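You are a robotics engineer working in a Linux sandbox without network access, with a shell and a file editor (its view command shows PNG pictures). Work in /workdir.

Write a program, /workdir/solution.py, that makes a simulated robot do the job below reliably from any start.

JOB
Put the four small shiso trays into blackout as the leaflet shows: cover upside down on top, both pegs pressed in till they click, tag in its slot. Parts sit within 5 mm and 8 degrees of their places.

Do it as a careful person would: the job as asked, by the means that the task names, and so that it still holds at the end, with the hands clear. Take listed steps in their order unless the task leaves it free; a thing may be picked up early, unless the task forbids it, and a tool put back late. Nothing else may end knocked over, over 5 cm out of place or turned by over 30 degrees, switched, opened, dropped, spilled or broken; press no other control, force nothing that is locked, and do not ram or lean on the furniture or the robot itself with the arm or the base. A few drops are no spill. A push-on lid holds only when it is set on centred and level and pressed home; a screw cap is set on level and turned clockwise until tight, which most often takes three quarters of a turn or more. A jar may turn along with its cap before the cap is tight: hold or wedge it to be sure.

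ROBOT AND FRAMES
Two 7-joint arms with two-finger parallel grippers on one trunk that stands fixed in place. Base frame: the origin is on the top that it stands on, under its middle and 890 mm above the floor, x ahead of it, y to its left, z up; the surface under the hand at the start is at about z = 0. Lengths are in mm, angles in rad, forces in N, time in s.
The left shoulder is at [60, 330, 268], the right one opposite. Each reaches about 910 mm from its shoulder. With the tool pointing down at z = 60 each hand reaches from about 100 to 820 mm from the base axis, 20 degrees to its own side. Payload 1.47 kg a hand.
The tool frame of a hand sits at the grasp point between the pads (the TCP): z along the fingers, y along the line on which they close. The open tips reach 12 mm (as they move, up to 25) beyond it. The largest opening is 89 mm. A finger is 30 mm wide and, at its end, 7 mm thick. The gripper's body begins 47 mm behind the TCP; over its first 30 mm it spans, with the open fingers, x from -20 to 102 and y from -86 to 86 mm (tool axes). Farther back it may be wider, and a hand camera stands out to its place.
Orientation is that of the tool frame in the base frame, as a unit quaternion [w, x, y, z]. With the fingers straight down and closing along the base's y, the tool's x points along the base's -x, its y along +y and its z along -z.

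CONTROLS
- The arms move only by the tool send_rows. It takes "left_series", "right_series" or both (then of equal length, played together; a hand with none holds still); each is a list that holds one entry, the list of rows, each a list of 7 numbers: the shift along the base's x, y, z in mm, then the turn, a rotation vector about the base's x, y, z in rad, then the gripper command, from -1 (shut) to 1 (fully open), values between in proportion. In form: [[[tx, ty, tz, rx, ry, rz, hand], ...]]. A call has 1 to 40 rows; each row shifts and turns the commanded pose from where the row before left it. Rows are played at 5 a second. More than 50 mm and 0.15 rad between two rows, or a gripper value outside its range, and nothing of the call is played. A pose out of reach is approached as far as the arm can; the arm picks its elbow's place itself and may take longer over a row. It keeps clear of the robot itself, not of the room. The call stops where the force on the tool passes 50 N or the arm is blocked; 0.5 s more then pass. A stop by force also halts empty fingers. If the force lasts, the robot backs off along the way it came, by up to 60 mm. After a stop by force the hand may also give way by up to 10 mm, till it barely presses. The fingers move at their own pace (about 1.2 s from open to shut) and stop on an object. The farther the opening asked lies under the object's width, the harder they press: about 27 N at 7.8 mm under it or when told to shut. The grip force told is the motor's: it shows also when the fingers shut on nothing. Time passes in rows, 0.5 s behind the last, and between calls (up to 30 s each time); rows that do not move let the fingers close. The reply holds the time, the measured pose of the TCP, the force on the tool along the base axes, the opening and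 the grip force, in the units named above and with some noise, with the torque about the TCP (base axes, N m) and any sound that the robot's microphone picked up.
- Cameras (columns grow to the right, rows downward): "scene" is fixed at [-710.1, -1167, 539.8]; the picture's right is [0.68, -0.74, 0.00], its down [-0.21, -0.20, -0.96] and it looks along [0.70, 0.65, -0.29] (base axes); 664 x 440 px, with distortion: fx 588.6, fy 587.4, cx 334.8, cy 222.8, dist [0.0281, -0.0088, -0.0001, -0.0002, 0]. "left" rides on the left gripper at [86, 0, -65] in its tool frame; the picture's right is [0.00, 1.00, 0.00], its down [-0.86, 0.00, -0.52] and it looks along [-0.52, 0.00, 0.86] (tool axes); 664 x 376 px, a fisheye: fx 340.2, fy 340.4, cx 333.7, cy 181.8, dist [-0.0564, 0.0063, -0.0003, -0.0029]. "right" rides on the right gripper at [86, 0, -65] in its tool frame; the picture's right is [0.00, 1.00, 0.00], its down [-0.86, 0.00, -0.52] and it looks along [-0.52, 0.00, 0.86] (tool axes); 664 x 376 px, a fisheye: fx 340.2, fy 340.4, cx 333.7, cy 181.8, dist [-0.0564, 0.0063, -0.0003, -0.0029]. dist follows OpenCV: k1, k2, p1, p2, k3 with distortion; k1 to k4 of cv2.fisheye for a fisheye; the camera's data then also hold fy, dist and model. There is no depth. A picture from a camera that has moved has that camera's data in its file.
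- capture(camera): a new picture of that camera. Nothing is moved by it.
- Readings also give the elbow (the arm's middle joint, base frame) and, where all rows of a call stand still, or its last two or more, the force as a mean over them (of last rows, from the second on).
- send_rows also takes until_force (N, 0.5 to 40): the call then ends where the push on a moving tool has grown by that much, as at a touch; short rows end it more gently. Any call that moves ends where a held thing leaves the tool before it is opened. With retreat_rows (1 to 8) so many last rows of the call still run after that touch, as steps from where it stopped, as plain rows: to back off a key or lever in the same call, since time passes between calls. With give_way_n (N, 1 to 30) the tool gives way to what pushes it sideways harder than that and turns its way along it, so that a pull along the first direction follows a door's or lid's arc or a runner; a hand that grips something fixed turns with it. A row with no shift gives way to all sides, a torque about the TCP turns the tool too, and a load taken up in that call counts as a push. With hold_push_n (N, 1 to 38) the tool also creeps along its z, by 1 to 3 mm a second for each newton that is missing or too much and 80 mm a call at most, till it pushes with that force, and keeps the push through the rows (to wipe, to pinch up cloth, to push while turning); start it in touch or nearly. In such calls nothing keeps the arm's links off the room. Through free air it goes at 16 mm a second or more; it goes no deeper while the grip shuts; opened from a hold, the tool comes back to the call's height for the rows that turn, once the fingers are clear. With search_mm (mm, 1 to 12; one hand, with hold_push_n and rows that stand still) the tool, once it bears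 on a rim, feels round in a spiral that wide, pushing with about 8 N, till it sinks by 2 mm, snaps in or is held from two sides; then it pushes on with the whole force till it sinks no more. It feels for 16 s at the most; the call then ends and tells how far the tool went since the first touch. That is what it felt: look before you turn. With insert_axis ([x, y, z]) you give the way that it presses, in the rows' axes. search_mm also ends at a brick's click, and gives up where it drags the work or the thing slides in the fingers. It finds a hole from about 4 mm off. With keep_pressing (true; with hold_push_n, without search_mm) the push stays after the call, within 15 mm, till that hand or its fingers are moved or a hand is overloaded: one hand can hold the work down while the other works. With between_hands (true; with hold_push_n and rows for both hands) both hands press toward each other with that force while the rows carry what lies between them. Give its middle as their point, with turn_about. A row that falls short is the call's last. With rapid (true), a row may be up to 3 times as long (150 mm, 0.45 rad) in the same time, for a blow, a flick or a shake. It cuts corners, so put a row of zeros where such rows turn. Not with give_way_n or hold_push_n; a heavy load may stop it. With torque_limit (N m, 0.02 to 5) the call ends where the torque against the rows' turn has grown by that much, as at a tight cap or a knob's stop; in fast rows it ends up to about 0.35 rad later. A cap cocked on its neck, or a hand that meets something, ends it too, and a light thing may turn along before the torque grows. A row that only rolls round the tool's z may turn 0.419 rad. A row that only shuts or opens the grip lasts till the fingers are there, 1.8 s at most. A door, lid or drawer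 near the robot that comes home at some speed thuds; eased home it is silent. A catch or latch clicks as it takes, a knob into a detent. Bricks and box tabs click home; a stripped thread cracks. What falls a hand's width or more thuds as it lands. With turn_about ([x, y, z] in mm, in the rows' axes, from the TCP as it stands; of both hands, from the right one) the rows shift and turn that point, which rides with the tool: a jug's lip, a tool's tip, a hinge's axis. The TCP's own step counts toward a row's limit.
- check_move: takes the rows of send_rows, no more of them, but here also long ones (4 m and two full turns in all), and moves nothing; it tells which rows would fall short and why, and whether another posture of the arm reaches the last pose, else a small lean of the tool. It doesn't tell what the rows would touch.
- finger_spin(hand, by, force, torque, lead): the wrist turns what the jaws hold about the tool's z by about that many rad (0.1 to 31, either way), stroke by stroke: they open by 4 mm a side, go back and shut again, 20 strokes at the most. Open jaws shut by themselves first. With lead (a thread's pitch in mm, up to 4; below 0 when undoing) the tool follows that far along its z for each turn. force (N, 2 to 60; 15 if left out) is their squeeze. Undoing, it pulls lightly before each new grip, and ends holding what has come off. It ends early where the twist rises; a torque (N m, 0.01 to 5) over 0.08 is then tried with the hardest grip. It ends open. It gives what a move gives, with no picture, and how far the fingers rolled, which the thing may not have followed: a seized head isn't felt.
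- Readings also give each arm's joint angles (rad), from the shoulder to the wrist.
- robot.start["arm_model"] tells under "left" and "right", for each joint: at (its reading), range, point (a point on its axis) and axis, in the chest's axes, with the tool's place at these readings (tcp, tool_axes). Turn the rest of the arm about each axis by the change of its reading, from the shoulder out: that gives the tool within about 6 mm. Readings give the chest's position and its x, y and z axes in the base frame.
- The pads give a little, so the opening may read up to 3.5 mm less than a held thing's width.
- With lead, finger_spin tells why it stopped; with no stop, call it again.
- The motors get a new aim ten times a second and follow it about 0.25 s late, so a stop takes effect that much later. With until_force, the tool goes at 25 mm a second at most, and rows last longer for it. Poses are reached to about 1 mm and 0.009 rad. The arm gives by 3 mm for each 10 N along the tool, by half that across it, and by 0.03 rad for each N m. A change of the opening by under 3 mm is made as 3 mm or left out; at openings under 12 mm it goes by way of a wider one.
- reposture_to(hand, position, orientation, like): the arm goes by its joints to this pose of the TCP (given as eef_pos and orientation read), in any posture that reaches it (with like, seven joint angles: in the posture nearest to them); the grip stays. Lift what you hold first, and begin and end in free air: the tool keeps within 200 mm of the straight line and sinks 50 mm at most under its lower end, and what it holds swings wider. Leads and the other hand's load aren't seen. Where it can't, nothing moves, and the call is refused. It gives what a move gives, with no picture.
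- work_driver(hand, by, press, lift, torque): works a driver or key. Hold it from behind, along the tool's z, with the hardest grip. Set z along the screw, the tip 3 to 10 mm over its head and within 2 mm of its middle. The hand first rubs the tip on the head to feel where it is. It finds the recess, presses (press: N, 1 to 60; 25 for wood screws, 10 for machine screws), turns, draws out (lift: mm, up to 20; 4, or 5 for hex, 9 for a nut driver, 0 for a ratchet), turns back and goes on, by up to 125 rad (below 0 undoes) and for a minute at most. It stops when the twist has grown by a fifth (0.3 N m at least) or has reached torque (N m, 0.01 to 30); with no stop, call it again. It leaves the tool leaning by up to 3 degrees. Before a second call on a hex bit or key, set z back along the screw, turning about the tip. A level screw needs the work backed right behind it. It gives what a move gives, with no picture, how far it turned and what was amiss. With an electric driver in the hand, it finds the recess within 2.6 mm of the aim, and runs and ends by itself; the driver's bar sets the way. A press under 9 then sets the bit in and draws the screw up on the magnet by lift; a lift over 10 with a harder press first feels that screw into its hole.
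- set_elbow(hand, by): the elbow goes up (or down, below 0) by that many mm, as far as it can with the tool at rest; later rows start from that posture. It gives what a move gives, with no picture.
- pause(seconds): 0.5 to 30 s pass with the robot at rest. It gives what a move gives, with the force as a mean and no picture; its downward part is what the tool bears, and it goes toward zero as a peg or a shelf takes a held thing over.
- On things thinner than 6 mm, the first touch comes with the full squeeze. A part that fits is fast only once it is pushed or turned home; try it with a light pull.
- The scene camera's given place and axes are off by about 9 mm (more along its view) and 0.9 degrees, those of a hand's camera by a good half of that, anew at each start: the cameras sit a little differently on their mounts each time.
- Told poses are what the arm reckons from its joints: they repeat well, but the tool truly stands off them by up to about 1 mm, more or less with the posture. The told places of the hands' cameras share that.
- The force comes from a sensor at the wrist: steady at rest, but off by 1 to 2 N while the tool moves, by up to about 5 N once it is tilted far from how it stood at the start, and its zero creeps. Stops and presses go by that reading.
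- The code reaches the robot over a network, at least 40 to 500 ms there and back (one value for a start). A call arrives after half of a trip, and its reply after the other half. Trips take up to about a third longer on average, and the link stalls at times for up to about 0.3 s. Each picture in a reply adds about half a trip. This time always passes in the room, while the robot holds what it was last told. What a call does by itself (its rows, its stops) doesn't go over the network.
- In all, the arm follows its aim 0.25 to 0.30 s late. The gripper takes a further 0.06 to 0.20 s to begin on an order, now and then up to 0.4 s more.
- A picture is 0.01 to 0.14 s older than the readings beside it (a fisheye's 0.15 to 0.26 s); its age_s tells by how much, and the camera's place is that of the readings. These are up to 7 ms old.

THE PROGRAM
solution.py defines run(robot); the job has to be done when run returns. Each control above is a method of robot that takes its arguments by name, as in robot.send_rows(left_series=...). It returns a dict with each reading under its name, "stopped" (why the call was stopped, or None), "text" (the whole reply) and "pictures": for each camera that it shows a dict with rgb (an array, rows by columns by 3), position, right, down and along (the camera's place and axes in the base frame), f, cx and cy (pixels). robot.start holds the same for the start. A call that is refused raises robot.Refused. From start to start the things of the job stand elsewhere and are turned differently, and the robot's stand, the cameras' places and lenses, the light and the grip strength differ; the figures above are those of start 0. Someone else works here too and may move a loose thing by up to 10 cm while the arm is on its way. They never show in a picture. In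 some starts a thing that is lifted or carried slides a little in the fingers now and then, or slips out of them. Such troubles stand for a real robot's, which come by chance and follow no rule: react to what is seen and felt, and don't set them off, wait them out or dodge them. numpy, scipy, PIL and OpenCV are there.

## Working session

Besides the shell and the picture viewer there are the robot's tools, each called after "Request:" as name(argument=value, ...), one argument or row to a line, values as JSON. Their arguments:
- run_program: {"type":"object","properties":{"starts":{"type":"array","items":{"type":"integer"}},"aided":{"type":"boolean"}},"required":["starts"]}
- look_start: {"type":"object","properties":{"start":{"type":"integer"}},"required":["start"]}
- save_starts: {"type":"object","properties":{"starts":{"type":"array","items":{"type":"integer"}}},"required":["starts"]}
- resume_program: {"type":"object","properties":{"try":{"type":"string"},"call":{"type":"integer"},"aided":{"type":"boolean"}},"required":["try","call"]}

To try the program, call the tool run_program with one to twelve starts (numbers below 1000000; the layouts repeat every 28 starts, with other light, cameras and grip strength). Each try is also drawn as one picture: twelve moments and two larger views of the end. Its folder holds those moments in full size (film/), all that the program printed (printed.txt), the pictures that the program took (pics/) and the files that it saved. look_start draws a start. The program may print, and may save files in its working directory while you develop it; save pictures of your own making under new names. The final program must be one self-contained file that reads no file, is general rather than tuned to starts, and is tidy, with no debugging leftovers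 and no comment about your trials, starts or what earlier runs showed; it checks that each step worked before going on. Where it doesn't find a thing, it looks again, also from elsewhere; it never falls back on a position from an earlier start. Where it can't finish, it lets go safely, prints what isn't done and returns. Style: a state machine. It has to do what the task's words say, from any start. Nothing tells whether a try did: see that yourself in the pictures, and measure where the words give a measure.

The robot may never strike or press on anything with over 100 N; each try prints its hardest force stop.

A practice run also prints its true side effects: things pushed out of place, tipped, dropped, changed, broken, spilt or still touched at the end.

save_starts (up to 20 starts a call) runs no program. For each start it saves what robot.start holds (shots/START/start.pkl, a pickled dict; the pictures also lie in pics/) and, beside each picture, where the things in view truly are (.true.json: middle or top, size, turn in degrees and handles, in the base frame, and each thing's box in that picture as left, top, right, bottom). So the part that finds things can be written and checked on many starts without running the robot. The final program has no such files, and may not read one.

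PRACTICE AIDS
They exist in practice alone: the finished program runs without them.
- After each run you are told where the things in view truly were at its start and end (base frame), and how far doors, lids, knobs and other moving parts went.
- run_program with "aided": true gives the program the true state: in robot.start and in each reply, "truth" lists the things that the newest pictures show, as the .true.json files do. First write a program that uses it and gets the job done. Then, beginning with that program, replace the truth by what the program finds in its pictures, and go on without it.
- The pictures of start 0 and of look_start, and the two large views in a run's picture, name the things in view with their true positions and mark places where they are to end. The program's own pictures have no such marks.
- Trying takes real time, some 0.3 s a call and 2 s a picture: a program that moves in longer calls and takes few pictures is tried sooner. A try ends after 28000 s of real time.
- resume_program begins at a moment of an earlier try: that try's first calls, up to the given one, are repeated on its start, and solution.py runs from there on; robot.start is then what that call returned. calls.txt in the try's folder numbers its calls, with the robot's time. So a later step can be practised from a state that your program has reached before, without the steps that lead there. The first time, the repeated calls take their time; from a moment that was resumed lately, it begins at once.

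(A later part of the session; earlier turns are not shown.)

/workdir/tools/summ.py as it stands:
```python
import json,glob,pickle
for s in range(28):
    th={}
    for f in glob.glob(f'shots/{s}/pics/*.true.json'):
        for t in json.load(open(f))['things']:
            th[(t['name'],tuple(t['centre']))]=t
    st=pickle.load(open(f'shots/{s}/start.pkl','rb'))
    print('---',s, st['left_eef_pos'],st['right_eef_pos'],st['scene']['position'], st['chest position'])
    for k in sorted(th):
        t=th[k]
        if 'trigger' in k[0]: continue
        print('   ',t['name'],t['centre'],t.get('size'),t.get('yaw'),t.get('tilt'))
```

```bash
cd /workdir; sed -i "s/st\['scene'\]/st['pictures']['scene']/" tools/summ.py; python3 tools/summ.py;  python3 -c "
from PIL import Image
import pickle
for c in ['right','scene','left']:
    s=pickle.load(open('shots/0/start.pkl','rb'))
    im=Image.fromarray(s['pictures'][c]['rgb'])
    if c!='scene': im=im.rotate(180)
    im.resize((im.width*2,im.height*2),Image.LANCZOS).save(f'view/s0_{c}.png')
"
```

```text
--- 0 [418.6, 198.2, 319.3] [358.5, -157.3, 335.5] [ -710.1 -1167.    539.8] [0.3, -0.1, 268.1]
    blackout leaflet [595.0, -203.0, 133.0] [420.0, 193.0, 265.0] -91.0 0
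    crop tag [182.0, 189.0, 37.0] [46.0, 3.0, 50.0] -90.0 0
    misting bottle [239.0, 363.0, 114.0] [98.0, 72.0, 229.0] 170.0 0
    rim peg [185.0, -7.0, 17.0] [18.0, 18.0, 36.0] 174.0 90
    rim peg [209.0, 110.0, 17.0] [18.0, 18.0, 36.0] -83.0 90
    small shiso tray [280.0, 44.0, 40.0] [107.0, 107.0, 63.0] 91.0 0
    small shiso tray [280.0, 184.0, 40.0] [107.0, 107.0, 63.0] -91.0 0
    small shiso tray [418.0, 44.0, 40.0] [107.0, 107.0, 63.0] 0.0 0
    small shiso tray [479.0, 182.0, 40.0] [107.0, 107.0, 63.0] 108.0 0
    square cover tray [295.0, -588.0, 28.0] [294.0, 240.0, 40.0] -157.0 0
    square watering tray [326.0, -191.0, 28.0] [294.0, 258.0, 40.0] -90.0 0
    tray work board [319.0, -211.0, 17.0] [920.0, 320.0, 34.0] -90.0 0
--- 1 [339.9, 193.4, 348.5] [372.4, -123.4, 321.1] [ -39.8 -290.8 1196.3] [-0.0, -0.0, 267.9]
    blackout leaflet [595.0, -200.0, 133.0] [420.0, 193.0, 265.0] -90.0 0
    crop tag [187.0, 200.0, 37.0] [46.0, 3.0, 50.0] -90.0 0
    misting bottle [239.0, 363.0, 114.0] [98.0, 72.0, 229.0] 170.0 0
    rim peg [171.0, 19.0, 17.0] [18.0, 18.0, 36.0] 17.0 90
    rim peg [185.0, 145.0, 17.0] [18.0, 18.0, 36.0] 152.0 90
    small shiso tray [285.0, 55.0, 40.0] [107.0, 107.0, 63.0] 91.0 0
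    small shiso tray [285.0, 195.0, 40.0] [107.0, 107.0, 63.0] -91.0 0
    small shiso tray [423.0, 55.0, 40.0] [107.0, 107.0, 63.0] 0.0 0
    small shiso tray [499.0, 314.0, 32.0] [107.0, 107.0, 63.0] 169.0 0
    square cover tray [284.0, -564.0, 28.0] [294.0, 240.0, 40.0] -22.0 0
    square watering tray [331.0, -180.0, 28.0] [294.0, 258.0, 40.0] -90.0 0
    tray work board [325.0, -200.0, 17.0] [920.0, 320.0, 34.0] -90.0 0
--- 2 [489.6, 452.9, 325.0] [389.1, -46.2, 293.1] [ -571.3 -1648.    652.7] [-0.1, 0.1, 268.0]
    blackout leaflet [595.0, -150.0, 133.0] [420.0, 193.0, 265.0] -90.0 0
    crop tag [186.0, 259.0, 37.0] [46.0, 3.0, 50.0] -91.0 0
    misting bottle [239.0, 413.0, 114.0] [98.0, 72.0, 229.0] 170.0 0
    rim peg [148.0, 121.0, 9.0] [18.0, 18.0, 36.0] -179.0 90
    rim peg [185.0, 174.0, 29.0] [18.0, 18.0, 36.0] -91.0 0
    small shiso tray [282.0, 113.0, 40.0] [107.0, 107.0, 63.0] 90.0 0
    small shiso tray [342.0, 289.0, 40.0] [107.0, 107.0, 63.0] 4.0 0
    small shiso tray [420.0, 111.0, 40.0] [107.0, 107.0, 63.0] -1.0 0
    small shiso tray [501.0, 285.0, 38.0] [107.0, 107.0, 63.0] 14.0 8
    square cover tray [369.0, -530.0, 28.0] [294.0, 240.0, 40.0] -180.0 0
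    square watering tray [325.0, -123.0, 28.0] [294.0, 258.0, 40.0] -91.0 0
    tray work board [318.0, -143.0, 17.0] [920.0, 320.0, 34.0] -91.0 0
--- 3 [341.0, 192.6, 337.2] [371.9, -124.3, 320.9] [-192.5  584.8 1284.3] [0.1, -0.1, 267.9]
    blackout leaflet [600.0, -198.0, 133.0] [420.0, 193.0, 265.0] -89.0 0
    crop tag [187.0, 200.0, 37.0] [46.0, 3.0, 50.0] -90.0 0
    misting bottle [239.0, 363.0, 114.0] [98.0, 72.0, 229.0] 170.0 0
    rim peg [187.0, 55.0, 29.0] [18.0, 18.0, 36.0] -90.0 0
    rim peg [187.0, 115.0, 29.0] [18.0, 18.0, 36.0] -90.0 0
    small shiso tray [285.0, 55.0, 40.0] [107.0, 107.0, 63.0] 91.0 0
    small shiso tray [285.0, 215.0, 40.0] [107.0, 107.0, 63.0] -76.0 0
    small shiso tray [423.0, 55.0, 40.0] [107.0, 107.0, 63.0] 0.0 0
    small shiso tray [463.0, 320.0, 32.0] [107.0, 107.0, 63.0] -106.0 0
    square cover tray [276.0, -580.0, 28.0] [294.0, 240.0, 40.0] 89.0 0
    square watering tray [331.0, -180.0, 28.0] [294.0, 258.0, 40.0] -90.0 0
    tray work board [325.0, -200.0, 17.0] [920.0, 320.0, 34.0] -90.0 0
--- 4 [334.8, 319.4, 362.3] [462.0, -27.0, 359.8] [ -33.9  126.1 1145. ] [-0.0, -0.2, 268.0]
    blackout leaflet [595.0, -100.0, 133.0] [420.0, 193.0, 265.0] -90.0 0
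    crop tag [187.0, 300.0, 37.0] [46.0, 3.0, 50.0] -90.0 0
    misting bottle [239.0, 463.0, 114.0] [98.0, 72.0, 229.0] 170.0 0
    rim peg [187.0, 117.0, 17.0] [18.0, 18.0, 36.0] -106.0 90
    rim peg [187.0, 215.0, 29.0] [18.0, 18.0, 36.0] -90.0 0
    small shiso tray [285.0, 155.0, 40.0] [107.0, 107.0, 63.0] 91.0 0
    small shiso tray [350.0, 305.0, 40.0] [107.0, 107.0, 63.0] 71.0 0
    small shiso tray [423.0, 155.0, 40.0] [107.0, 107.0, 63.0] 0.0 0
    small shiso tray [503.0, 331.0, 37.0] [107.0, 107.0, 63.0] -6.0 8
    square cover tray [307.0, -485.0, 28.0] [294.0, 240.0, 40.0] -161.0 0
    square watering tray [318.0, -75.0, 28.0] [294.0, 258.0, 40.0] 8.0 0
    tray work board [325.0, -100.0, 17.0] [920.0, 320.0, 34.0] -90.0 0
--- 5 [421.6, 190.4, 310.1] [444.2, -131.7, 276.7] [-214.3  291.6  948.3] [-0.1, 0.0, 268.0]
    blackout leaflet [602.0, -206.0, 133.0] [420.0, 193.0, 265.0] -89.0 0
    crop tag [187.0, 200.0, 37.0] [46.0, 3.0, 50.0] -90.0 0
    misting bottle [239.0, 363.0, 114.0] [98.0, 72.0, 229.0] 170.0 0
    rim peg [187.0, 115.0, 29.0] [18.0, 18.0, 36.0] -90.0 0
    rim peg [208.0, 53.0, 17.0] [18.0, 18.0, 36.0] 169.0 90
    small shiso tray [285.0, 195.0, 40.0] [107.0, 107.0, 63.0] -91.0 0
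    small shiso tray [295.0, 38.0, 40.0] [107.0, 107.0, 63.0] -176.0 0
    small shiso tray [471.0, 101.0, 40.0] [107.0, 107.0, 63.0] 161.0 0
    small shiso tray [578.0, 274.0, 32.0] [107.0, 107.0, 63.0] 165.0 0
    square cover tray [313.0, -570.0, 28.0] [294.0, 240.0, 40.0] 92.0 0
    square watering tray [324.0, -210.0, 28.0] [294.0, 258.0, 40.0] 86.0 0
    tray work board [325.0, -200.0, 17.0] [920.0, 320.0, 34.0] -90.0 0
--- 6 [431.0, 474.0, 287.8] [388.4, -50.6, 323.9] [-16.8 775.  786.5] [-0.0, 0.1, 268.0]
    blackout leaflet [595.0, -100.0, 133.0] [420.0, 193.0, 265.0] -90.0 0
    crop tag [187.0, 300.0, 37.0] [46.0, 3.0, 50.0] -90.0 0
    misting bottle [239.0, 463.0, 114.0] [98.0, 72.0, 229.0] 170.0 0
    rim peg [178.0, 115.0, 17.0] [18.0, 18.0, 36.0] 157.0 90
    rim peg [187.0, 215.0, 29.0] [18.0, 18.0, 36.0] -90.0 0
    small shiso tray [285.0, 155.0, 40.0] [107.0, 107.0, 63.0] 91.0 0
    small shiso tray [285.0, 295.0, 40.0] [107.0, 107.0, 63.0] -91.0 0
    small shiso tray [467.0, 177.0, 40.0] [107.0, 107.0, 63.0] 1.0 0
    small shiso tray [472.0, 336.0, 40.0] [107.0, 107.0, 63.0] 60.0 0
    square cover tray [320.0, -503.0, 28.0] [294.0, 240.0, 40.0] -150.0 0
    square watering tray [291.0, -102.0, 28.0] [294.0, 258.0, 40.0] -165.0 0
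    tray work board [325.0, -100.0, 17.0] [920.0, 320.0, 34.0] -90.0 0
--- 7 [67.9, 730.2, 337.4] [389.7, 36.6, 331.6] [ -42.2  -43.8 1218.9] [-0.0, 0.0, 268.0]
    blackout leaflet [595.0, 100.0, 133.0] [420.0, 193.0, 265.0] -90.0 0
    crop tag [185.0, 498.0, 37.0] [46.0, 3.0, 50.0] -91.0 0
    misting bottle [239.0, 663.0, 114.0] [98.0, 72.0, 229.0] 170.0 0
    rim peg [183.0, 413.0, 29.0] [18.0, 18.0, 36.0] -91.0 0
    rim peg [192.0, 254.0, 17.0] [18.0, 18.0, 36.0] 109.0 90
    small shiso tray [279.0, 351.0, 40.0] [107.0, 107.0, 63.0] 90.0 0
    small shiso tray [290.0, 517.0, 40.0] [107.0, 107.0, 63.0] -100.0 0
    small shiso tray [417.0, 347.0, 40.0] [107.0, 107.0, 63.0] -1.0 0
    small shiso tray [474.0, 543.0, 40.0] [107.0, 107.0, 63.0] -31.0 0
    square cover tray [287.0, -300.0, 28.0] [294.0, 240.0, 40.0] -97.0 0
    square watering tray [261.0, 65.0, 28.0] [294.0, 258.0, 40.0] -166.0 0
    tray work board [313.0, 95.0, 17.0] [920.0, 320.0, 34.0] -91.0 0
--- 8 [418.8, 197.4, 287.7] [364.6, -142.8, 342.8] [ -49.3 -529.1 1153. ] [0.0, 0.1, 267.8]
    blackout leaflet [597.0, -290.0, 133.0] [420.0, 193.0, 265.0] -89.0 0
    crop tag [179.0, 166.0, 37.0] [46.0, 3.0, 50.0] -90.0 0
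    misting bottle [239.0, 363.0, 114.0] [98.0, 72.0, 229.0] 170.0 0
    rim peg [191.0, -12.0, 17.0] [18.0, 18.0, 36.0] -62.0 90
    rim peg [208.0, 42.0, 17.0] [18.0, 18.0, 36.0] -177.0 90
    small shiso tray [277.0, 21.0, 40.0] [107.0, 107.0, 63.0] 91.0 0
    small shiso tray [314.0, 197.0, 40.0] [107.0, 107.0, 63.0] -88.0 0
    small shiso tray [415.0, 21.0, 40.0] [107.0, 107.0, 63.0] 0.0 0
    small shiso tray [467.0, 221.0, 40.0] [107.0, 107.0, 63.0] 92.0 0
    square cover tray [318.0, -603.0, 28.0] [294.0, 240.0, 40.0] -75.0 0
    square watering tray [324.0, -214.0, 28.0] [294.0, 258.0, 40.0] -90.0 0
    tray work board [318.0, -234.0, 17.0] [920.0, 320.0, 34.0] -90.0 0
--- 9 [424.7, 184.4, 280.2] [417.8, -199.2, 311.5] [-111.9 -134.9 1068. ] [0.1, -0.0, 268.0]
    blackout leaflet [595.0, -200.0, 133.0] [420.0, 193.0, 265.0] -90.0 0
    crop tag [187.0, 200.0, 37.0] [46.0, 3.0, 50.0] -90.0 0
    misting bottle [239.0, 363.0, 114.0] [98.0, 72.0, 229.0] 170.0 0
    rim peg [170.0, -84.0, 17.0] [18.0, 18.0, 36.0] -179.0 90
    rim peg [187.0, 55.0, 29.0] [18.0, 18.0, 36.0] 15.0 0
    small shiso tray [285.0, 55.0, 40.0] [107.0, 107.0, 63.0] 91.0 0
    small shiso tray [285.0, 195.0, 40.0] [107.0, 107.0, 63.0] -91.0 0
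    small shiso tray [423.0, 55.0, 40.0] [107.0, 107.0, 63.0] 0.0 0
    small shiso tray [545.0, 220.0, 32.0] [107.0, 107.0, 63.0] 85.0 0
    square cover tray [259.0, -502.0, 28.0] [294.0, 240.0, 40.0] -179.0 0
    square watering tray [331.0, -180.0, 28.0] [294.0, 258.0, 40.0] -90.0 0
    tray work board [325.0, -200.0, 17.0] [920.0, 320.0, 34.0] -90.0 0
--- 10 [407.7, 218.8, 261.0] [364.0, -143.9, 341.3] [ -84.7 -141.  1191. ] [-0.0, 0.0, 268.1]
    blackout leaflet [595.0, -200.0, 133.0] [420.0, 193.0, 265.0] -90.0 0
    crop tag [187.0, 200.0, 37.0] [46.0, 3.0, 50.0] -90.0 0
    misting bottle [239.0, 363.0, 114.0] [98.0, 72.0, 229.0] 170.0 0
    rim peg [171.0, -142.0, 17.0] [18.0, 18.0, 36.0] -128.0 90
    rim peg [176.0, 2.0, 17.0] [18.0, 18.0, 36.0] 95.0 92
    small shiso tray [262.0, 68.0, 40.0] [107.0, 107.0, 63.0] 176.0 0
    small shiso tray [285.0, 195.0, 40.0] [107.0, 107.0, 63.0] -91.0 0
    small shiso tray [423.0, 55.0, 40.0] [107.0, 107.0, 63.0] 0.0 0
    small shiso tray [427.0, 268.0, 39.0] [107.0, 107.0, 63.0] -85.0 11
    square cover tray [379.0, -572.0, 28.0] [294.0, 240.0, 40.0] 179.0 0
    square watering tray [331.0, -180.0, 28.0] [294.0, 258.0, 40.0] -90.0 0
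    tray work board [325.0, -200.0, 17.0] [920.0, 320.0, 34.0] -90.0 0
--- 11 [353.3, 168.3, 352.6] [379.6, -94.7, 306.1] [-381.4  390.   826.7] [-0.1, 0.2, 267.8]
    blackout leaflet [604.0, -219.0, 133.0] [420.0, 193.0, 265.0] -90.0 0
    crop tag [187.0, 200.0, 37.0] [46.0, 3.0, 50.0] -90.0 0
    misting bottle [239.0, 363.0, 114.0] [98.0, 72.0, 229.0] 170.0 0
    rim peg [187.0, 55.0, 29.0] [18.0, 18.0, 36.0] -90.0 0
    rim peg [187.0, 115.0, 29.0] [18.0, 18.0, 36.0] -90.0 0
    small shiso tray [285.0, 55.0, 40.0] [107.0, 107.0, 63.0] 91.0 0
    small shiso tray [285.0, 195.0, 40.0] [107.0, 107.0, 63.0] -91.0 0
    small shiso tray [422.0, 270.0, 38.0] [107.0, 107.0, 63.0] 14.0 9
    small shiso tray [423.0, 55.0, 40.0] [107.0, 107.0, 63.0] 0.0 0
    square cover tray [298.0, -580.0, 28.0] [294.0, 240.0, 40.0] -70.0 0
    square watering tray [331.0, -180.0, 28.0] [294.0, 258.0, 40.0] -90.0 0
    tray work board [325.0, -200.0, 17.0] [920.0, 320.0, 34.0] -90.0 0
--- 12 [406.9, 344.9, 305.4] [388.1, -54.8, 355.5] [ -97.4  -17.7 1147.3] [0.0, 0.2, 268.0]
    blackout leaflet [602.0, -87.0, 133.0] [420.0, 193.0, 265.0] -91.0 0
    crop tag [184.0, 278.0, 37.0] [46.0, 3.0, 50.0] -91.0 0
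    misting bottle [239.0, 463.0, 114.0] [98.0, 72.0, 229.0] 170.0 0
    rim peg [182.0, 193.0, 29.0] [18.0, 18.0, 36.0] -91.0 0
    rim peg [189.0, 83.0, 17.0] [18.0, 18.0, 36.0] 155.0 90
    small shiso tray [278.0, 131.0, 40.0] [107.0, 107.0, 63.0] 90.0 0
    small shiso tray [281.0, 271.0, 40.0] [107.0, 107.0, 63.0] -92.0 0
    small shiso tray [416.0, 128.0, 40.0] [107.0, 107.0, 63.0] -1.0 0
    small shiso tray [476.0, 282.0, 40.0] [107.0, 107.0, 63.0] 121.0 0
    square cover tray [290.0, -515.0, 28.0] [294.0, 240.0, 40.0] 70.0 0
    square watering tray [246.0, -120.0, 28.0] [294.0, 258.0, 40.0] -175.0 0
    tray work board [312.0, -125.0, 17.0] [920.0, 320.0, 34.0] -91.0 0
--- 13 [410.8, 213.0, 288.1] [375.4, -110.7, 326.0] [-178.5  275.5 1027.1] [0.0, -0.2, 268.1]
    blackout leaflet [595.0, -200.0, 133.0] [420.0, 193.0, 265.0] -90.0 0
    crop tag [187.0, 200.0, 37.0] [46.0, 3.0, 50.0] -90.0 0
    misting bottle [239.0, 363.0, 114.0] [98.0, 72.0, 229.0] 170.0 0
    rim peg [186.0, -4.0, 17.0] [18.0, 18.0, 36.0] -171.0 90
    rim peg [187.0, 115.0, 29.0] [18.0, 18.0, 36.0] -90.0 0
    small shiso tray [285.0, 55.0, 40.0] [107.0, 107.0, 63.0] 91.0 0
    small shiso tray [285.0, 195.0, 40.0] [107.0, 107.0, 63.0] -91.0 0
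    small shiso tray [423.0, 55.0, 40.0] [107.0, 107.0, 63.0] 0.0 0
    small shiso tray [475.0, 245.0, 40.0] [107.0, 107.0, 63.0] -166.0 0
    square cover tray [342.0, -604.0, 28.0] [294.0, 240.0, 40.0] 15.0 0
    square watering tray [292.0, -189.0, 28.0] [294.0, 258.0, 40.0] 9.0 0
    tray work board [325.0, -200.0, 17.0] [920.0, 320.0, 34.0] -90.0 0
--- 14 [419.2, 263.3, 347.0] [460.7, -47.7, 347.0] [ 12.4 887.2 456.1] [0.1, -0.1, 267.8]
    blackout leaflet [595.0, -150.0, 133.0] [420.0, 193.0, 265.0] -90.0 0
    crop tag [187.0, 250.0, 37.0] [46.0, 3.0, 50.0] -90.0 0
    misting bottle [239.0, 413.0, 114.0] [98.0, 72.0, 229.0] 170.0 0
    rim peg [187.0, 165.0, 29.0] [18.0, 18.0, 36.0] -90.0 0
    rim peg [204.0, 77.0, 17.0] [18.0, 18.0, 36.0] 98.0 90
    small shiso tray [285.0, 105.0, 40.0] [107.0, 107.0, 63.0] 91.0 0
    small shiso tray [285.0, 245.0, 40.0] [107.0, 107.0, 63.0] -91.0 0
    small shiso tray [423.0, 105.0, 40.0] [107.0, 107.0, 63.0] 0.0 0
    small shiso tray [460.0, 340.0, 37.0] [107.0, 107.0, 63.0] -133.0 6
    square cover tray [345.0, -541.0, 28.0] [294.0, 240.0, 40.0] 157.0 0
    square watering tray [331.0, -130.0, 28.0] [294.0, 258.0, 40.0] -90.0 0
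    tray work board [325.0, -150.0, 17.0] [920.0, 320.0, 34.0] -90.0 0
--- 15 [432.7, 164.1, 285.9] [374.3, -114.8, 313.0] [ -72.8  -53.2 1137.9] [0.1, -0.2, 267.9]
    blackout leaflet [595.0, -200.0, 133.0] [420.0, 193.0, 265.0] -90.0 0
    crop tag [185.0, 207.0, 37.0] [46.0, 3.0, 50.0] -90.0 0
    misting bottle [239.0, 363.0, 114.0] [98.0, 72.0, 229.0] 170.0 0
    rim peg [173.0, -81.0, 17.0] [18.0, 18.0, 36.0] -147.0 90
    rim peg [185.0, 122.0, 29.0] [18.0, 18.0, 36.0] -90.0 0
    small shiso tray [282.0, 61.0, 40.0] [107.0, 107.0, 63.0] 91.0 0
    small shiso tray [283.0, 201.0, 40.0] [107.0, 107.0, 63.0] -91.0 0
    small shiso tray [414.0, 223.0, 40.0] [107.0, 107.0, 63.0] 96.0 0
    small shiso tray [420.0, 60.0, 40.0] [107.0, 107.0, 63.0] 0.0 0
    square cover tray [293.0, -509.0, 28.0] [294.0, 240.0, 40.0] -161.0 0
    square watering tray [326.0, -174.0, 28.0] [294.0, 258.0, 40.0] -90.0 0
    tray work board [320.0, -194.0, 17.0] [920.0, 320.0, 34.0] -90.0 0
--- 16 [440.8, 301.7, 264.9] [376.5, -108.5, 300.4] [-116.8  -21.7 1129.9] [0.0, 0.1, 268.0]
    blackout leaflet [599.0, -135.0, 133.0] [420.0, 193.0, 265.0] -90.0 0
    crop tag [184.0, 245.0, 37.0] [46.0, 3.0, 50.0] -91.0 0
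    misting bottle [239.0, 413.0, 114.0] [98.0, 72.0, 229.0] 170.0 0
    rim peg [183.0, 100.0, 29.0] [18.0, 18.0, 36.0] -91.0 0
    rim peg [183.0, 160.0, 29.0] [18.0, 18.0, 36.0] -91.0 0
    small shiso tray [281.0, 99.0, 40.0] [107.0, 107.0, 63.0] 90.0 0
    small shiso tray [282.0, 239.0, 40.0] [107.0, 107.0, 63.0] -92.0 0
    small shiso tray [419.0, 98.0, 40.0] [107.0, 107.0, 63.0] -1.0 0
    small shiso tray [419.0, 221.0, 40.0] [107.0, 107.0, 63.0] -89.0 0
    square cover tray [287.0, -501.0, 28.0] [294.0, 240.0, 40.0] -110.0 0
    square watering tray [307.0, -137.0, 28.0] [294.0, 258.0, 40.0] 100.0 0
    tray work board [318.0, -156.0, 17.0] [920.0, 320.0, 34.0] -91.0 0
--- 17 [68.0, 730.5, 362.3] [454.5, 88.4, 253.5] [-377.   849.3  740. ] [-0.0, 0.0, 268.2]
    blackout leaflet [597.0, 260.0, 133.0] [420.0, 193.0, 265.0] -89.0 0
    crop tag [184.0, 631.0, 37.0] [46.0, 3.0, 50.0] -91.0 0
    misting bottle [239.0, 763.0, 114.0] [98.0, 72.0, 229.0] 170.0 0
    rim peg [118.0, 475.0, 9.0] [18.0, 18.0, 36.0] -114.0 90
    rim peg [172.0, 584.0, 17.0] [18.0, 18.0, 36.0] -125.0 90
    small shiso tray [278.0, 484.0, 40.0] [107.0, 107.0, 63.0] 90.0 0
    small shiso tray [282.0, 624.0, 40.0] [107.0, 107.0, 63.0] -92.0 0
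    small shiso tray [416.0, 480.0, 40.0] [107.0, 107.0, 63.0] -1.0 0
    small shiso tray [440.0, 721.0, 36.0] [107.0, 107.0, 63.0] 10.0 6
    square cover tray [244.0, -68.0, 28.0] [294.0, 240.0, 40.0] -6.0 0
    square watering tray [286.0, 259.0, 28.0] [294.0, 258.0, 40.0] 1.0 0
    tray work board [312.0, 228.0, 17.0] [920.0, 320.0, 34.0] -91.0 0
--- 18 [401.3, 352.6, 263.1] [460.4, -46.4, 352.6] [-104.9  -85.  1106. ] [-0.0, -0.1, 268.0]
    blackout leaflet [595.0, -100.0, 133.0] [420.0, 193.0, 265.0] -90.0 0
    crop tag [187.0, 300.0, 37.0] [46.0, 3.0, 50.0] -90.0 0
    misting bottle [239.0, 463.0, 114.0] [98.0, 72.0, 229.0] 170.0 0
    rim peg [176.0, 83.0, 17.0] [18.0, 18.0, 36.0] 164.0 90
    rim peg [187.0, 215.0, 29.0] [18.0, 18.0, 36.0] -90.0 0
    small shiso tray [285.0, 155.0, 40.0] [107.0, 107.0, 63.0] 91.0 0
    small shiso tray [285.0, 295.0, 40.0] [107.0, 107.0, 63.0] -91.0 0
    small shiso tray [423.0, 155.0, 40.0] [107.0, 107.0, 63.0] 0.0 0
    small shiso tray [539.0, 300.0, 32.0] [107.0, 107.0, 63.0] 158.0 0
    square cover tray [313.0, -467.0, 28.0] [294.0, 240.0, 40.0] -169.0 0
    square watering tray [259.0, -121.0, 28.0] [294.0, 258.0, 40.0] -176.0 0
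    tray work board [325.0, -100.0, 17.0] [920.0, 320.0, 34.0] -90.0 0
--- 19 [68.8, 730.3, 295.6] [462.2, 30.2, 290.9] [  39.3  494.6 1108.2] [0.1, -0.0, 268.1]
    blackout leaflet [600.0, 274.0, 133.0] [420.0, 193.0, 265.0] -90.0 0
    crop tag [184.0, 603.0, 37.0] [46.0, 3.0, 50.0] -90.0 0
    misting bottle [239.0, 763.0, 114.0] [98.0, 72.0, 229.0] 170.0 0
    rim peg [183.0, 458.0, 29.0] [18.0, 18.0, 36.0] -90.0 0
    rim peg [190.0, 392.0, 17.0] [18.0, 18.0, 36.0] 175.0 90
    small shiso tray [281.0, 457.0, 40.0] [107.0, 107.0, 63.0] 91.0 0
    small shiso tray [282.0, 597.0, 40.0] [107.0, 107.0, 63.0] -91.0 0
    small shiso tray [419.0, 457.0, 40.0] [107.0, 107.0, 63.0] 0.0 0
    small shiso tray [466.0, 616.0, 40.0] [107.0, 107.0, 63.0] -105.0 0
    square cover tray [232.0, -120.0, 28.0] [294.0, 240.0, 40.0] 2.0 0
    square watering tray [326.0, 222.0, 28.0] [294.0, 258.0, 40.0] -90.0 0
    tray work board [320.0, 202.0, 17.0] [920.0, 320.0, 34.0] -90.0 0
--- 20 [452.8, 342.7, 266.1] [462.2, -19.2, 289.6] [ -77.4   33.2 1115. ] [0.0, 0.2, 267.9]
    blackout leaflet [595.0, -100.0, 133.0] [420.0, 193.0, 265.0] -90.0 0
    crop tag [187.0, 300.0, 37.0] [46.0, 3.0, 50.0] -90.0 0
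    misting bottle [239.0, 463.0, 114.0] [98.0, 72.0, 229.0] 170.0 0
    rim peg [174.0, 63.0, 17.0] [18.0, 18.0, 36.0] -59.0 90
    rim peg [187.0, 215.0, 29.0] [18.0, 18.0, 36.0] -90.0 0
    small shiso tray [285.0, 155.0, 40.0] [107.0, 107.0, 63.0] 91.0 0
    small shiso tray [296.0, 345.0, 40.0] [107.0, 107.0, 63.0] -99.0 0
    small shiso tray [457.0, 189.0, 40.0] [107.0, 107.0, 63.0] 76.0 0
    small shiso tray [547.0, 331.0, 32.0] [107.0, 107.0, 63.0] 91.0 0
    square cover tray [321.0, -459.0, 28.0] [294.0, 240.0, 40.0] -91.0 0
    square watering tray [331.0, -80.0, 28.0] [294.0, 258.0, 40.0] -90.0 0
    tray work board [325.0, -100.0, 17.0] [920.0, 320.0, 34.0] -90.0 0
--- 21 [397.2, 236.5, 307.6] [374.8, -115.7, 306.6] [ 37.5 728.4 464.7] [-0.0, 0.1, 267.9]
    blackout leaflet [604.0, -180.0, 133.0] [420.0, 193.0, 265.0] -90.0 0
    crop tag [184.0, 207.0, 37.0] [46.0, 3.0, 50.0] -91.0 0
    misting bottle [239.0, 363.0, 114.0] [98.0, 72.0, 229.0] 170.0 0
    rim peg [125.0, 62.0, 9.0] [18.0, 18.0, 36.0] -147.0 90
    rim peg [209.0, 101.0, 17.0] [18.0, 18.0, 36.0] 164.0 90
    small shiso tray [279.0, 60.0, 40.0] [107.0, 107.0, 63.0] 90.0 0
    small shiso tray [282.0, 200.0, 40.0] [107.0, 107.0, 63.0] -92.0 0
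    small shiso tray [417.0, 57.0, 40.0] [107.0, 107.0, 63.0] -1.0 0
    small shiso tray [475.0, 228.0, 40.0] [107.0, 107.0, 63.0] -161.0 0
    square cover tray [318.0, -573.0, 28.0] [294.0, 240.0, 40.0] 89.0 0
    square watering tray [320.0, -176.0, 28.0] [294.0, 258.0, 40.0] -91.0 0
    tray work board [313.0, -196.0, 17.0] [920.0, 320.0, 34.0] -91.0 0
--- 22 [458.8, 263.8, 330.2] [440.5, -141.2, 282.3] [  39.2   15.9 1129.8] [0.1, -0.0, 268.0]
    blackout leaflet [604.0, -201.0, 133.0] [420.0, 193.0, 265.0] -90.0 0
    crop tag [187.0, 200.0, 37.0] [46.0, 3.0, 50.0] -90.0 0
    misting bottle [239.0, 363.0, 114.0] [98.0, 72.0, 229.0] 170.0 0
    rim peg [180.0, -52.0, 17.0] [18.0, 18.0, 36.0] -63.0 90
    rim peg [200.0, 26.0, 17.0] [18.0, 18.0, 36.0] -91.0 90
    small shiso tray [285.0, 55.0, 40.0] [107.0, 107.0, 63.0] 91.0 0
    small shiso tray [291.0, 243.0, 40.0] [107.0, 107.0, 63.0] 177.0 0
    small shiso tray [423.0, 55.0, 40.0] [107.0, 107.0, 63.0] 0.0 0
    small shiso tray [478.0, 192.0, 40.0] [107.0, 107.0, 63.0] -162.0 0
    square cover tray [288.0, -493.0, 28.0] [294.0, 240.0, 40.0] -167.0 0
    square watering tray [331.0, -180.0, 28.0] [294.0, 258.0, 40.0] -90.0 0
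    tray work board [325.0, -200.0, 17.0] [920.0, 320.0, 34.0] -90.0 0
--- 23 [444.9, 461.8, 272.5] [460.6, -44.4, 259.8] [ -21.4  154.5 1186. ] [-0.2, -0.0, 268.0]
    blackout leaflet [595.0, -100.0, 133.0] [420.0, 193.0, 265.0] -90.0 0
    crop tag [183.0, 304.0, 37.0] [46.0, 3.0, 50.0] -90.0 0
    misting bottle [239.0, 463.0, 114.0] [98.0, 72.0, 229.0] 170.0 0
    rim peg [131.0, 63.0, 9.0] [18.0, 18.0, 36.0] 12.0 90
    rim peg [182.0, 112.0, 17.0] [18.0, 18.0, 36.0] -47.0 90
    small shiso tray [280.0, 159.0, 40.0] [107.0, 107.0, 63.0] 91.0 0
    small shiso tray [281.0, 299.0, 40.0] [107.0, 107.0, 63.0] -91.0 0
    small shiso tray [418.0, 158.0, 40.0] [107.0, 107.0, 63.0] 0.0 0
    small shiso tray [458.0, 373.0, 38.0] [107.0, 107.0, 63.0] -172.0 10
    square cover tray [308.0, -500.0, 28.0] [294.0, 240.0, 40.0] -173.0 0
    square watering tray [326.0, -77.0, 28.0] [294.0, 258.0, 40.0] -90.0 0
    tray work board [319.0, -97.0, 17.0] [920.0, 320.0, 34.0] -90.0 0
--- 24 [444.1, 127.0, 251.4] [419.6, -195.7, 295.7] [  -93.  -1065.8   695.4] [0.0, 0.2, 268.1]
    blackout leaflet [601.0, -215.0, 133.0] [420.0, 193.0, 265.0] -91.0 0
    crop tag [187.0, 200.0, 37.0] [46.0, 3.0, 50.0] -90.0 0
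    misting bottle [239.0, 363.0, 114.0] [98.0, 72.0, 229.0] 170.0 0
    rim peg [178.0, -194.0, 17.0] [18.0, 18.0, 36.0] 36.0 90
    rim peg [181.0, 19.0, 17.0] [18.0, 18.0, 36.0] -143.0 90
    small shiso tray [285.0, 195.0, 40.0] [107.0, 107.0, 63.0] -91.0 0
    small shiso tray [296.0, 42.0, 40.0] [107.0, 107.0, 63.0] -172.0 0
    small shiso tray [423.0, 55.0, 40.0] [107.0, 107.0, 63.0] 0.0 0
    small shiso tray [450.0, 254.0, 40.0] [107.0, 107.0, 63.0] 140.0 0
    square cover tray [338.0, -572.0, 28.0] [294.0, 240.0, 40.0] -79.0 0
    square watering tray [331.0, -180.0, 28.0] [294.0, 258.0, 40.0] -90.0 0
    tray work board [325.0, -200.0, 17.0] [920.0, 320.0, 34.0] -90.0 0
--- 25 [68.0, 730.6, 325.1] [459.1, 52.8, 272.4] [-432.5 1372.2  423.7] [-0.0, 0.1, 268.0]
    blackout leaflet [595.0, 200.0, 133.0] [420.0, 193.0, 265.0] -90.0 0
    crop tag [187.0, 600.0, 37.0] [46.0, 3.0, 50.0] -90.0 0
    misting bottle [239.0, 763.0, 114.0] [98.0, 72.0, 229.0] 170.0 0
    rim peg [187.0, 455.0, 29.0] [18.0, 18.0, 36.0] -90.0 0
    rim peg [187.0, 515.0, 29.0] [18.0, 18.0, 36.0] -90.0 0
    small shiso tray [285.0, 455.0, 40.0] [107.0, 107.0, 63.0] 91.0 0
    small shiso tray [285.0, 595.0, 40.0] [107.0, 107.0, 63.0] -91.0 0
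    small shiso tray [426.0, 441.0, 40.0] [107.0, 107.0, 63.0] -97.0 0
    small shiso tray [452.0, 610.0, 40.0] [107.0, 107.0, 63.0] -56.0 0
    square cover tray [247.0, -114.0, 28.0] [294.0, 240.0, 40.0] -170.0 0
    square watering tray [331.0, 220.0, 28.0] [294.0, 258.0, 40.0] -90.0 0
    tray work board [325.0, 200.0, 17.0] [920.0, 320.0, 34.0] -90.0 0
--- 26 [359.2, 291.8, 324.0] [389.7, -38.1, 290.1] [ -45.9   15.8 1169.3] [-0.1, 0.2, 268.0]
    blackout leaflet [595.0, -100.0, 133.0] [420.0, 193.0, 265.0] -90.0 0
    crop tag [185.0, 255.0, 37.0] [46.0, 3.0, 50.0] -90.0 0
    misting bottle [239.0, 463.0, 114.0] [98.0, 72.0, 229.0] 170.0 0
    rim peg [191.0, 52.0, 17.0] [18.0, 18.0, 36.0] -117.0 90
    rim peg [209.0, 166.0, 17.0] [18.0, 18.0, 36.0] -17.0 90
    small shiso tray [283.0, 250.0, 40.0] [107.0, 107.0, 63.0] -91.0 0
    small shiso tray [284.0, 110.0, 40.0] [107.0, 107.0, 63.0] 91.0 0
    small shiso tray [422.0, 110.0, 40.0] [107.0, 107.0, 63.0] 0.0 0
    small shiso tray [459.0, 275.0, 40.0] [107.0, 107.0, 63.0] -149.0 0
    square cover tray [327.0, -539.0, 28.0] [294.0, 240.0, 40.0] -8.0 0
    square watering tray [273.0, -150.0, 28.0] [294.0, 258.0, 40.0] 177.0 0
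    tray work board [324.0, -145.0, 17.0] [920.0, 320.0, 34.0] -90.0 0
--- 27 [403.4, 323.7, 346.1] [448.0, -116.2, 281.9] [-269.3  637.7 1133.6] [0.1, 0.1, 268.0]
    blackout leaflet [595.0, -150.0, 133.0] [420.0, 193.0, 265.0] -90.0 0
    crop tag [187.0, 250.0, 37.0] [46.0, 3.0, 50.0] -90.0 0
    misting bottle [239.0, 413.0, 114.0] [98.0, 72.0, 229.0] 170.0 0
    rim peg [190.0, 63.0, 17.0] [18.0, 18.0, 36.0] -107.0 90
    rim peg [219.0, 108.0, 17.0] [18.0, 18.0, 36.0] -22.0 90
    small shiso tray [285.0, 105.0, 40.0] [107.0, 107.0, 63.0] 91.0 0
    small shiso tray [285.0, 245.0, 40.0] [107.0, 107.0, 63.0] -91.0 0
    small shiso tray [463.0, 135.0, 40.0] [107.0, 107.0, 63.0] -2.0 0
    small shiso tray [492.0, 277.0, 39.0] [107.0, 107.0, 63.0] -155.0 9
    square cover tray [309.0, -434.0, 28.0] [294.0, 240.0, 40.0] 179.0 0
    square watering tray [331.0, -130.0, 28.0] [294.0, 258.0, 40.0] -90.0 0
    tray work board [325.0, -150.0, 17.0] [920.0, 320.0, 34.0] -90.0 0
```

View /workdir/view/s0_right.png

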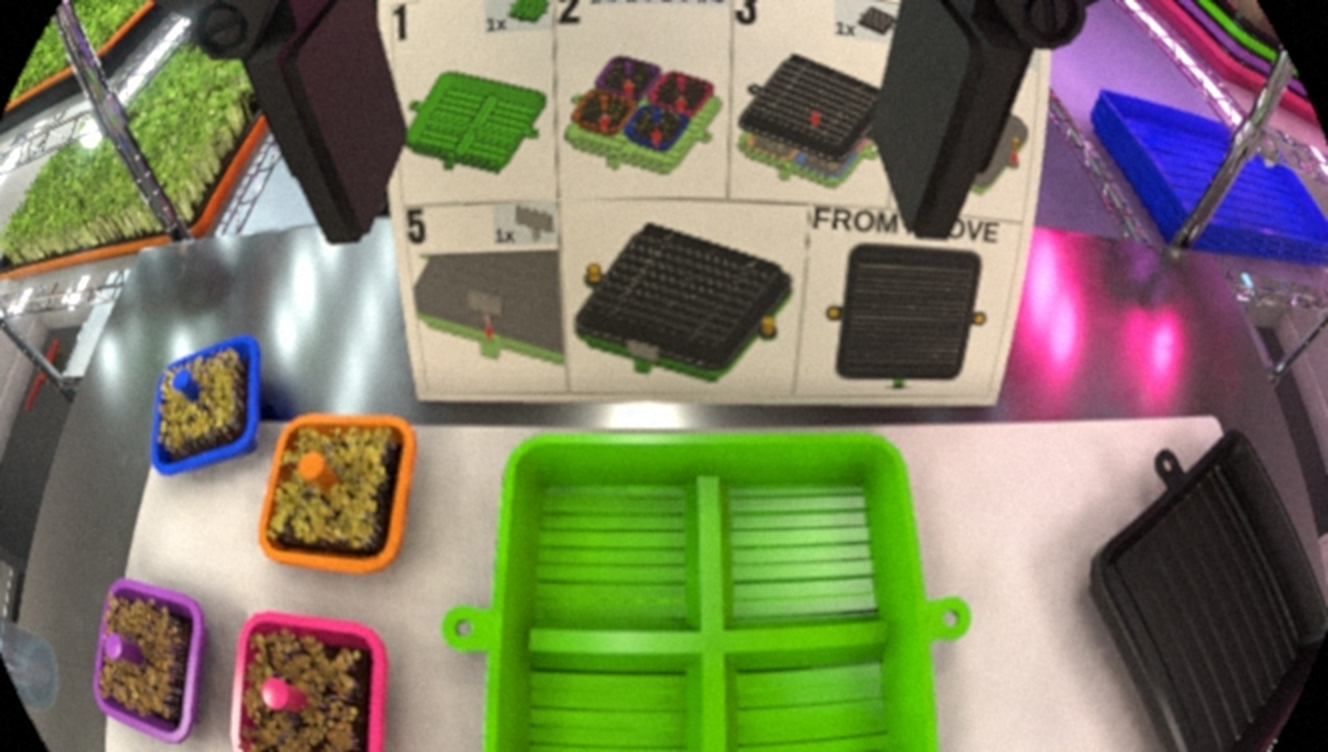

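Request:
look_start(
  start=4,
)

```text
t: 0.0
left_eef_pos: [334.8, 319.4, 362.3]
left_orientation: [0.0, 0.0, 1.0, -0.001]
left_wrist_force: [0.0, 0.0, 0.0]
left_moment: [0.0, 0.0, 0.0]
left_gripper_width: 88.9
left_finger_force: 0.1
left_joint angles: [1.005, -0.881, -0.548, 2.213, -0.417, 1.717, -2.571]
left_elbow: [-23.0, 512.0, 488.9]
right_eef_pos: [462.0, -27.0, 359.8]
right_orientation: [0.0, 0.001, 1.0, 0.0]
right_wrist_force: [0.0, 0.0, 0.0]
right_moment: [0.0, 0.0, 0.0]
right_gripper_width: 88.9
right_finger_force: 0.1
right_joint angles: [0.469, 0.096, 0.188, 1.55, -0.017, 1.497, -2.482]
right_elbow: [126.0, -285.1, 555.1]
chest position: [-0.0, -0.2, 268.0]
chest axes: [[1.0, -0.0002, 0.0], [0.0002, 1.0, 0.0], [0.0, 0.0, 1.0]]
pictures: runs/003_start4/pics/000_scene.png, runs/003_start4/pics/000_right.png, runs/003_start4/pics/000_left.png
```

```bash
cd /workdir; python3 -c "
from PIL import Image
import pickle
for k in range(0,28,9):
  W=Image.new('RGB',(664*3,440*3))
  for i in range(9):
    if k+i>=28: break
    s=pickle.load(open(f'shots/{k+i}/start.pkl','rb'))
    W.paste(Image.fromarray(s['pictures']['scene']['rgb']),(664*(i%3),440*(i//3)))
  W.save(f'view/scenes{k}.png')
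"
```

```text
(no output)
```

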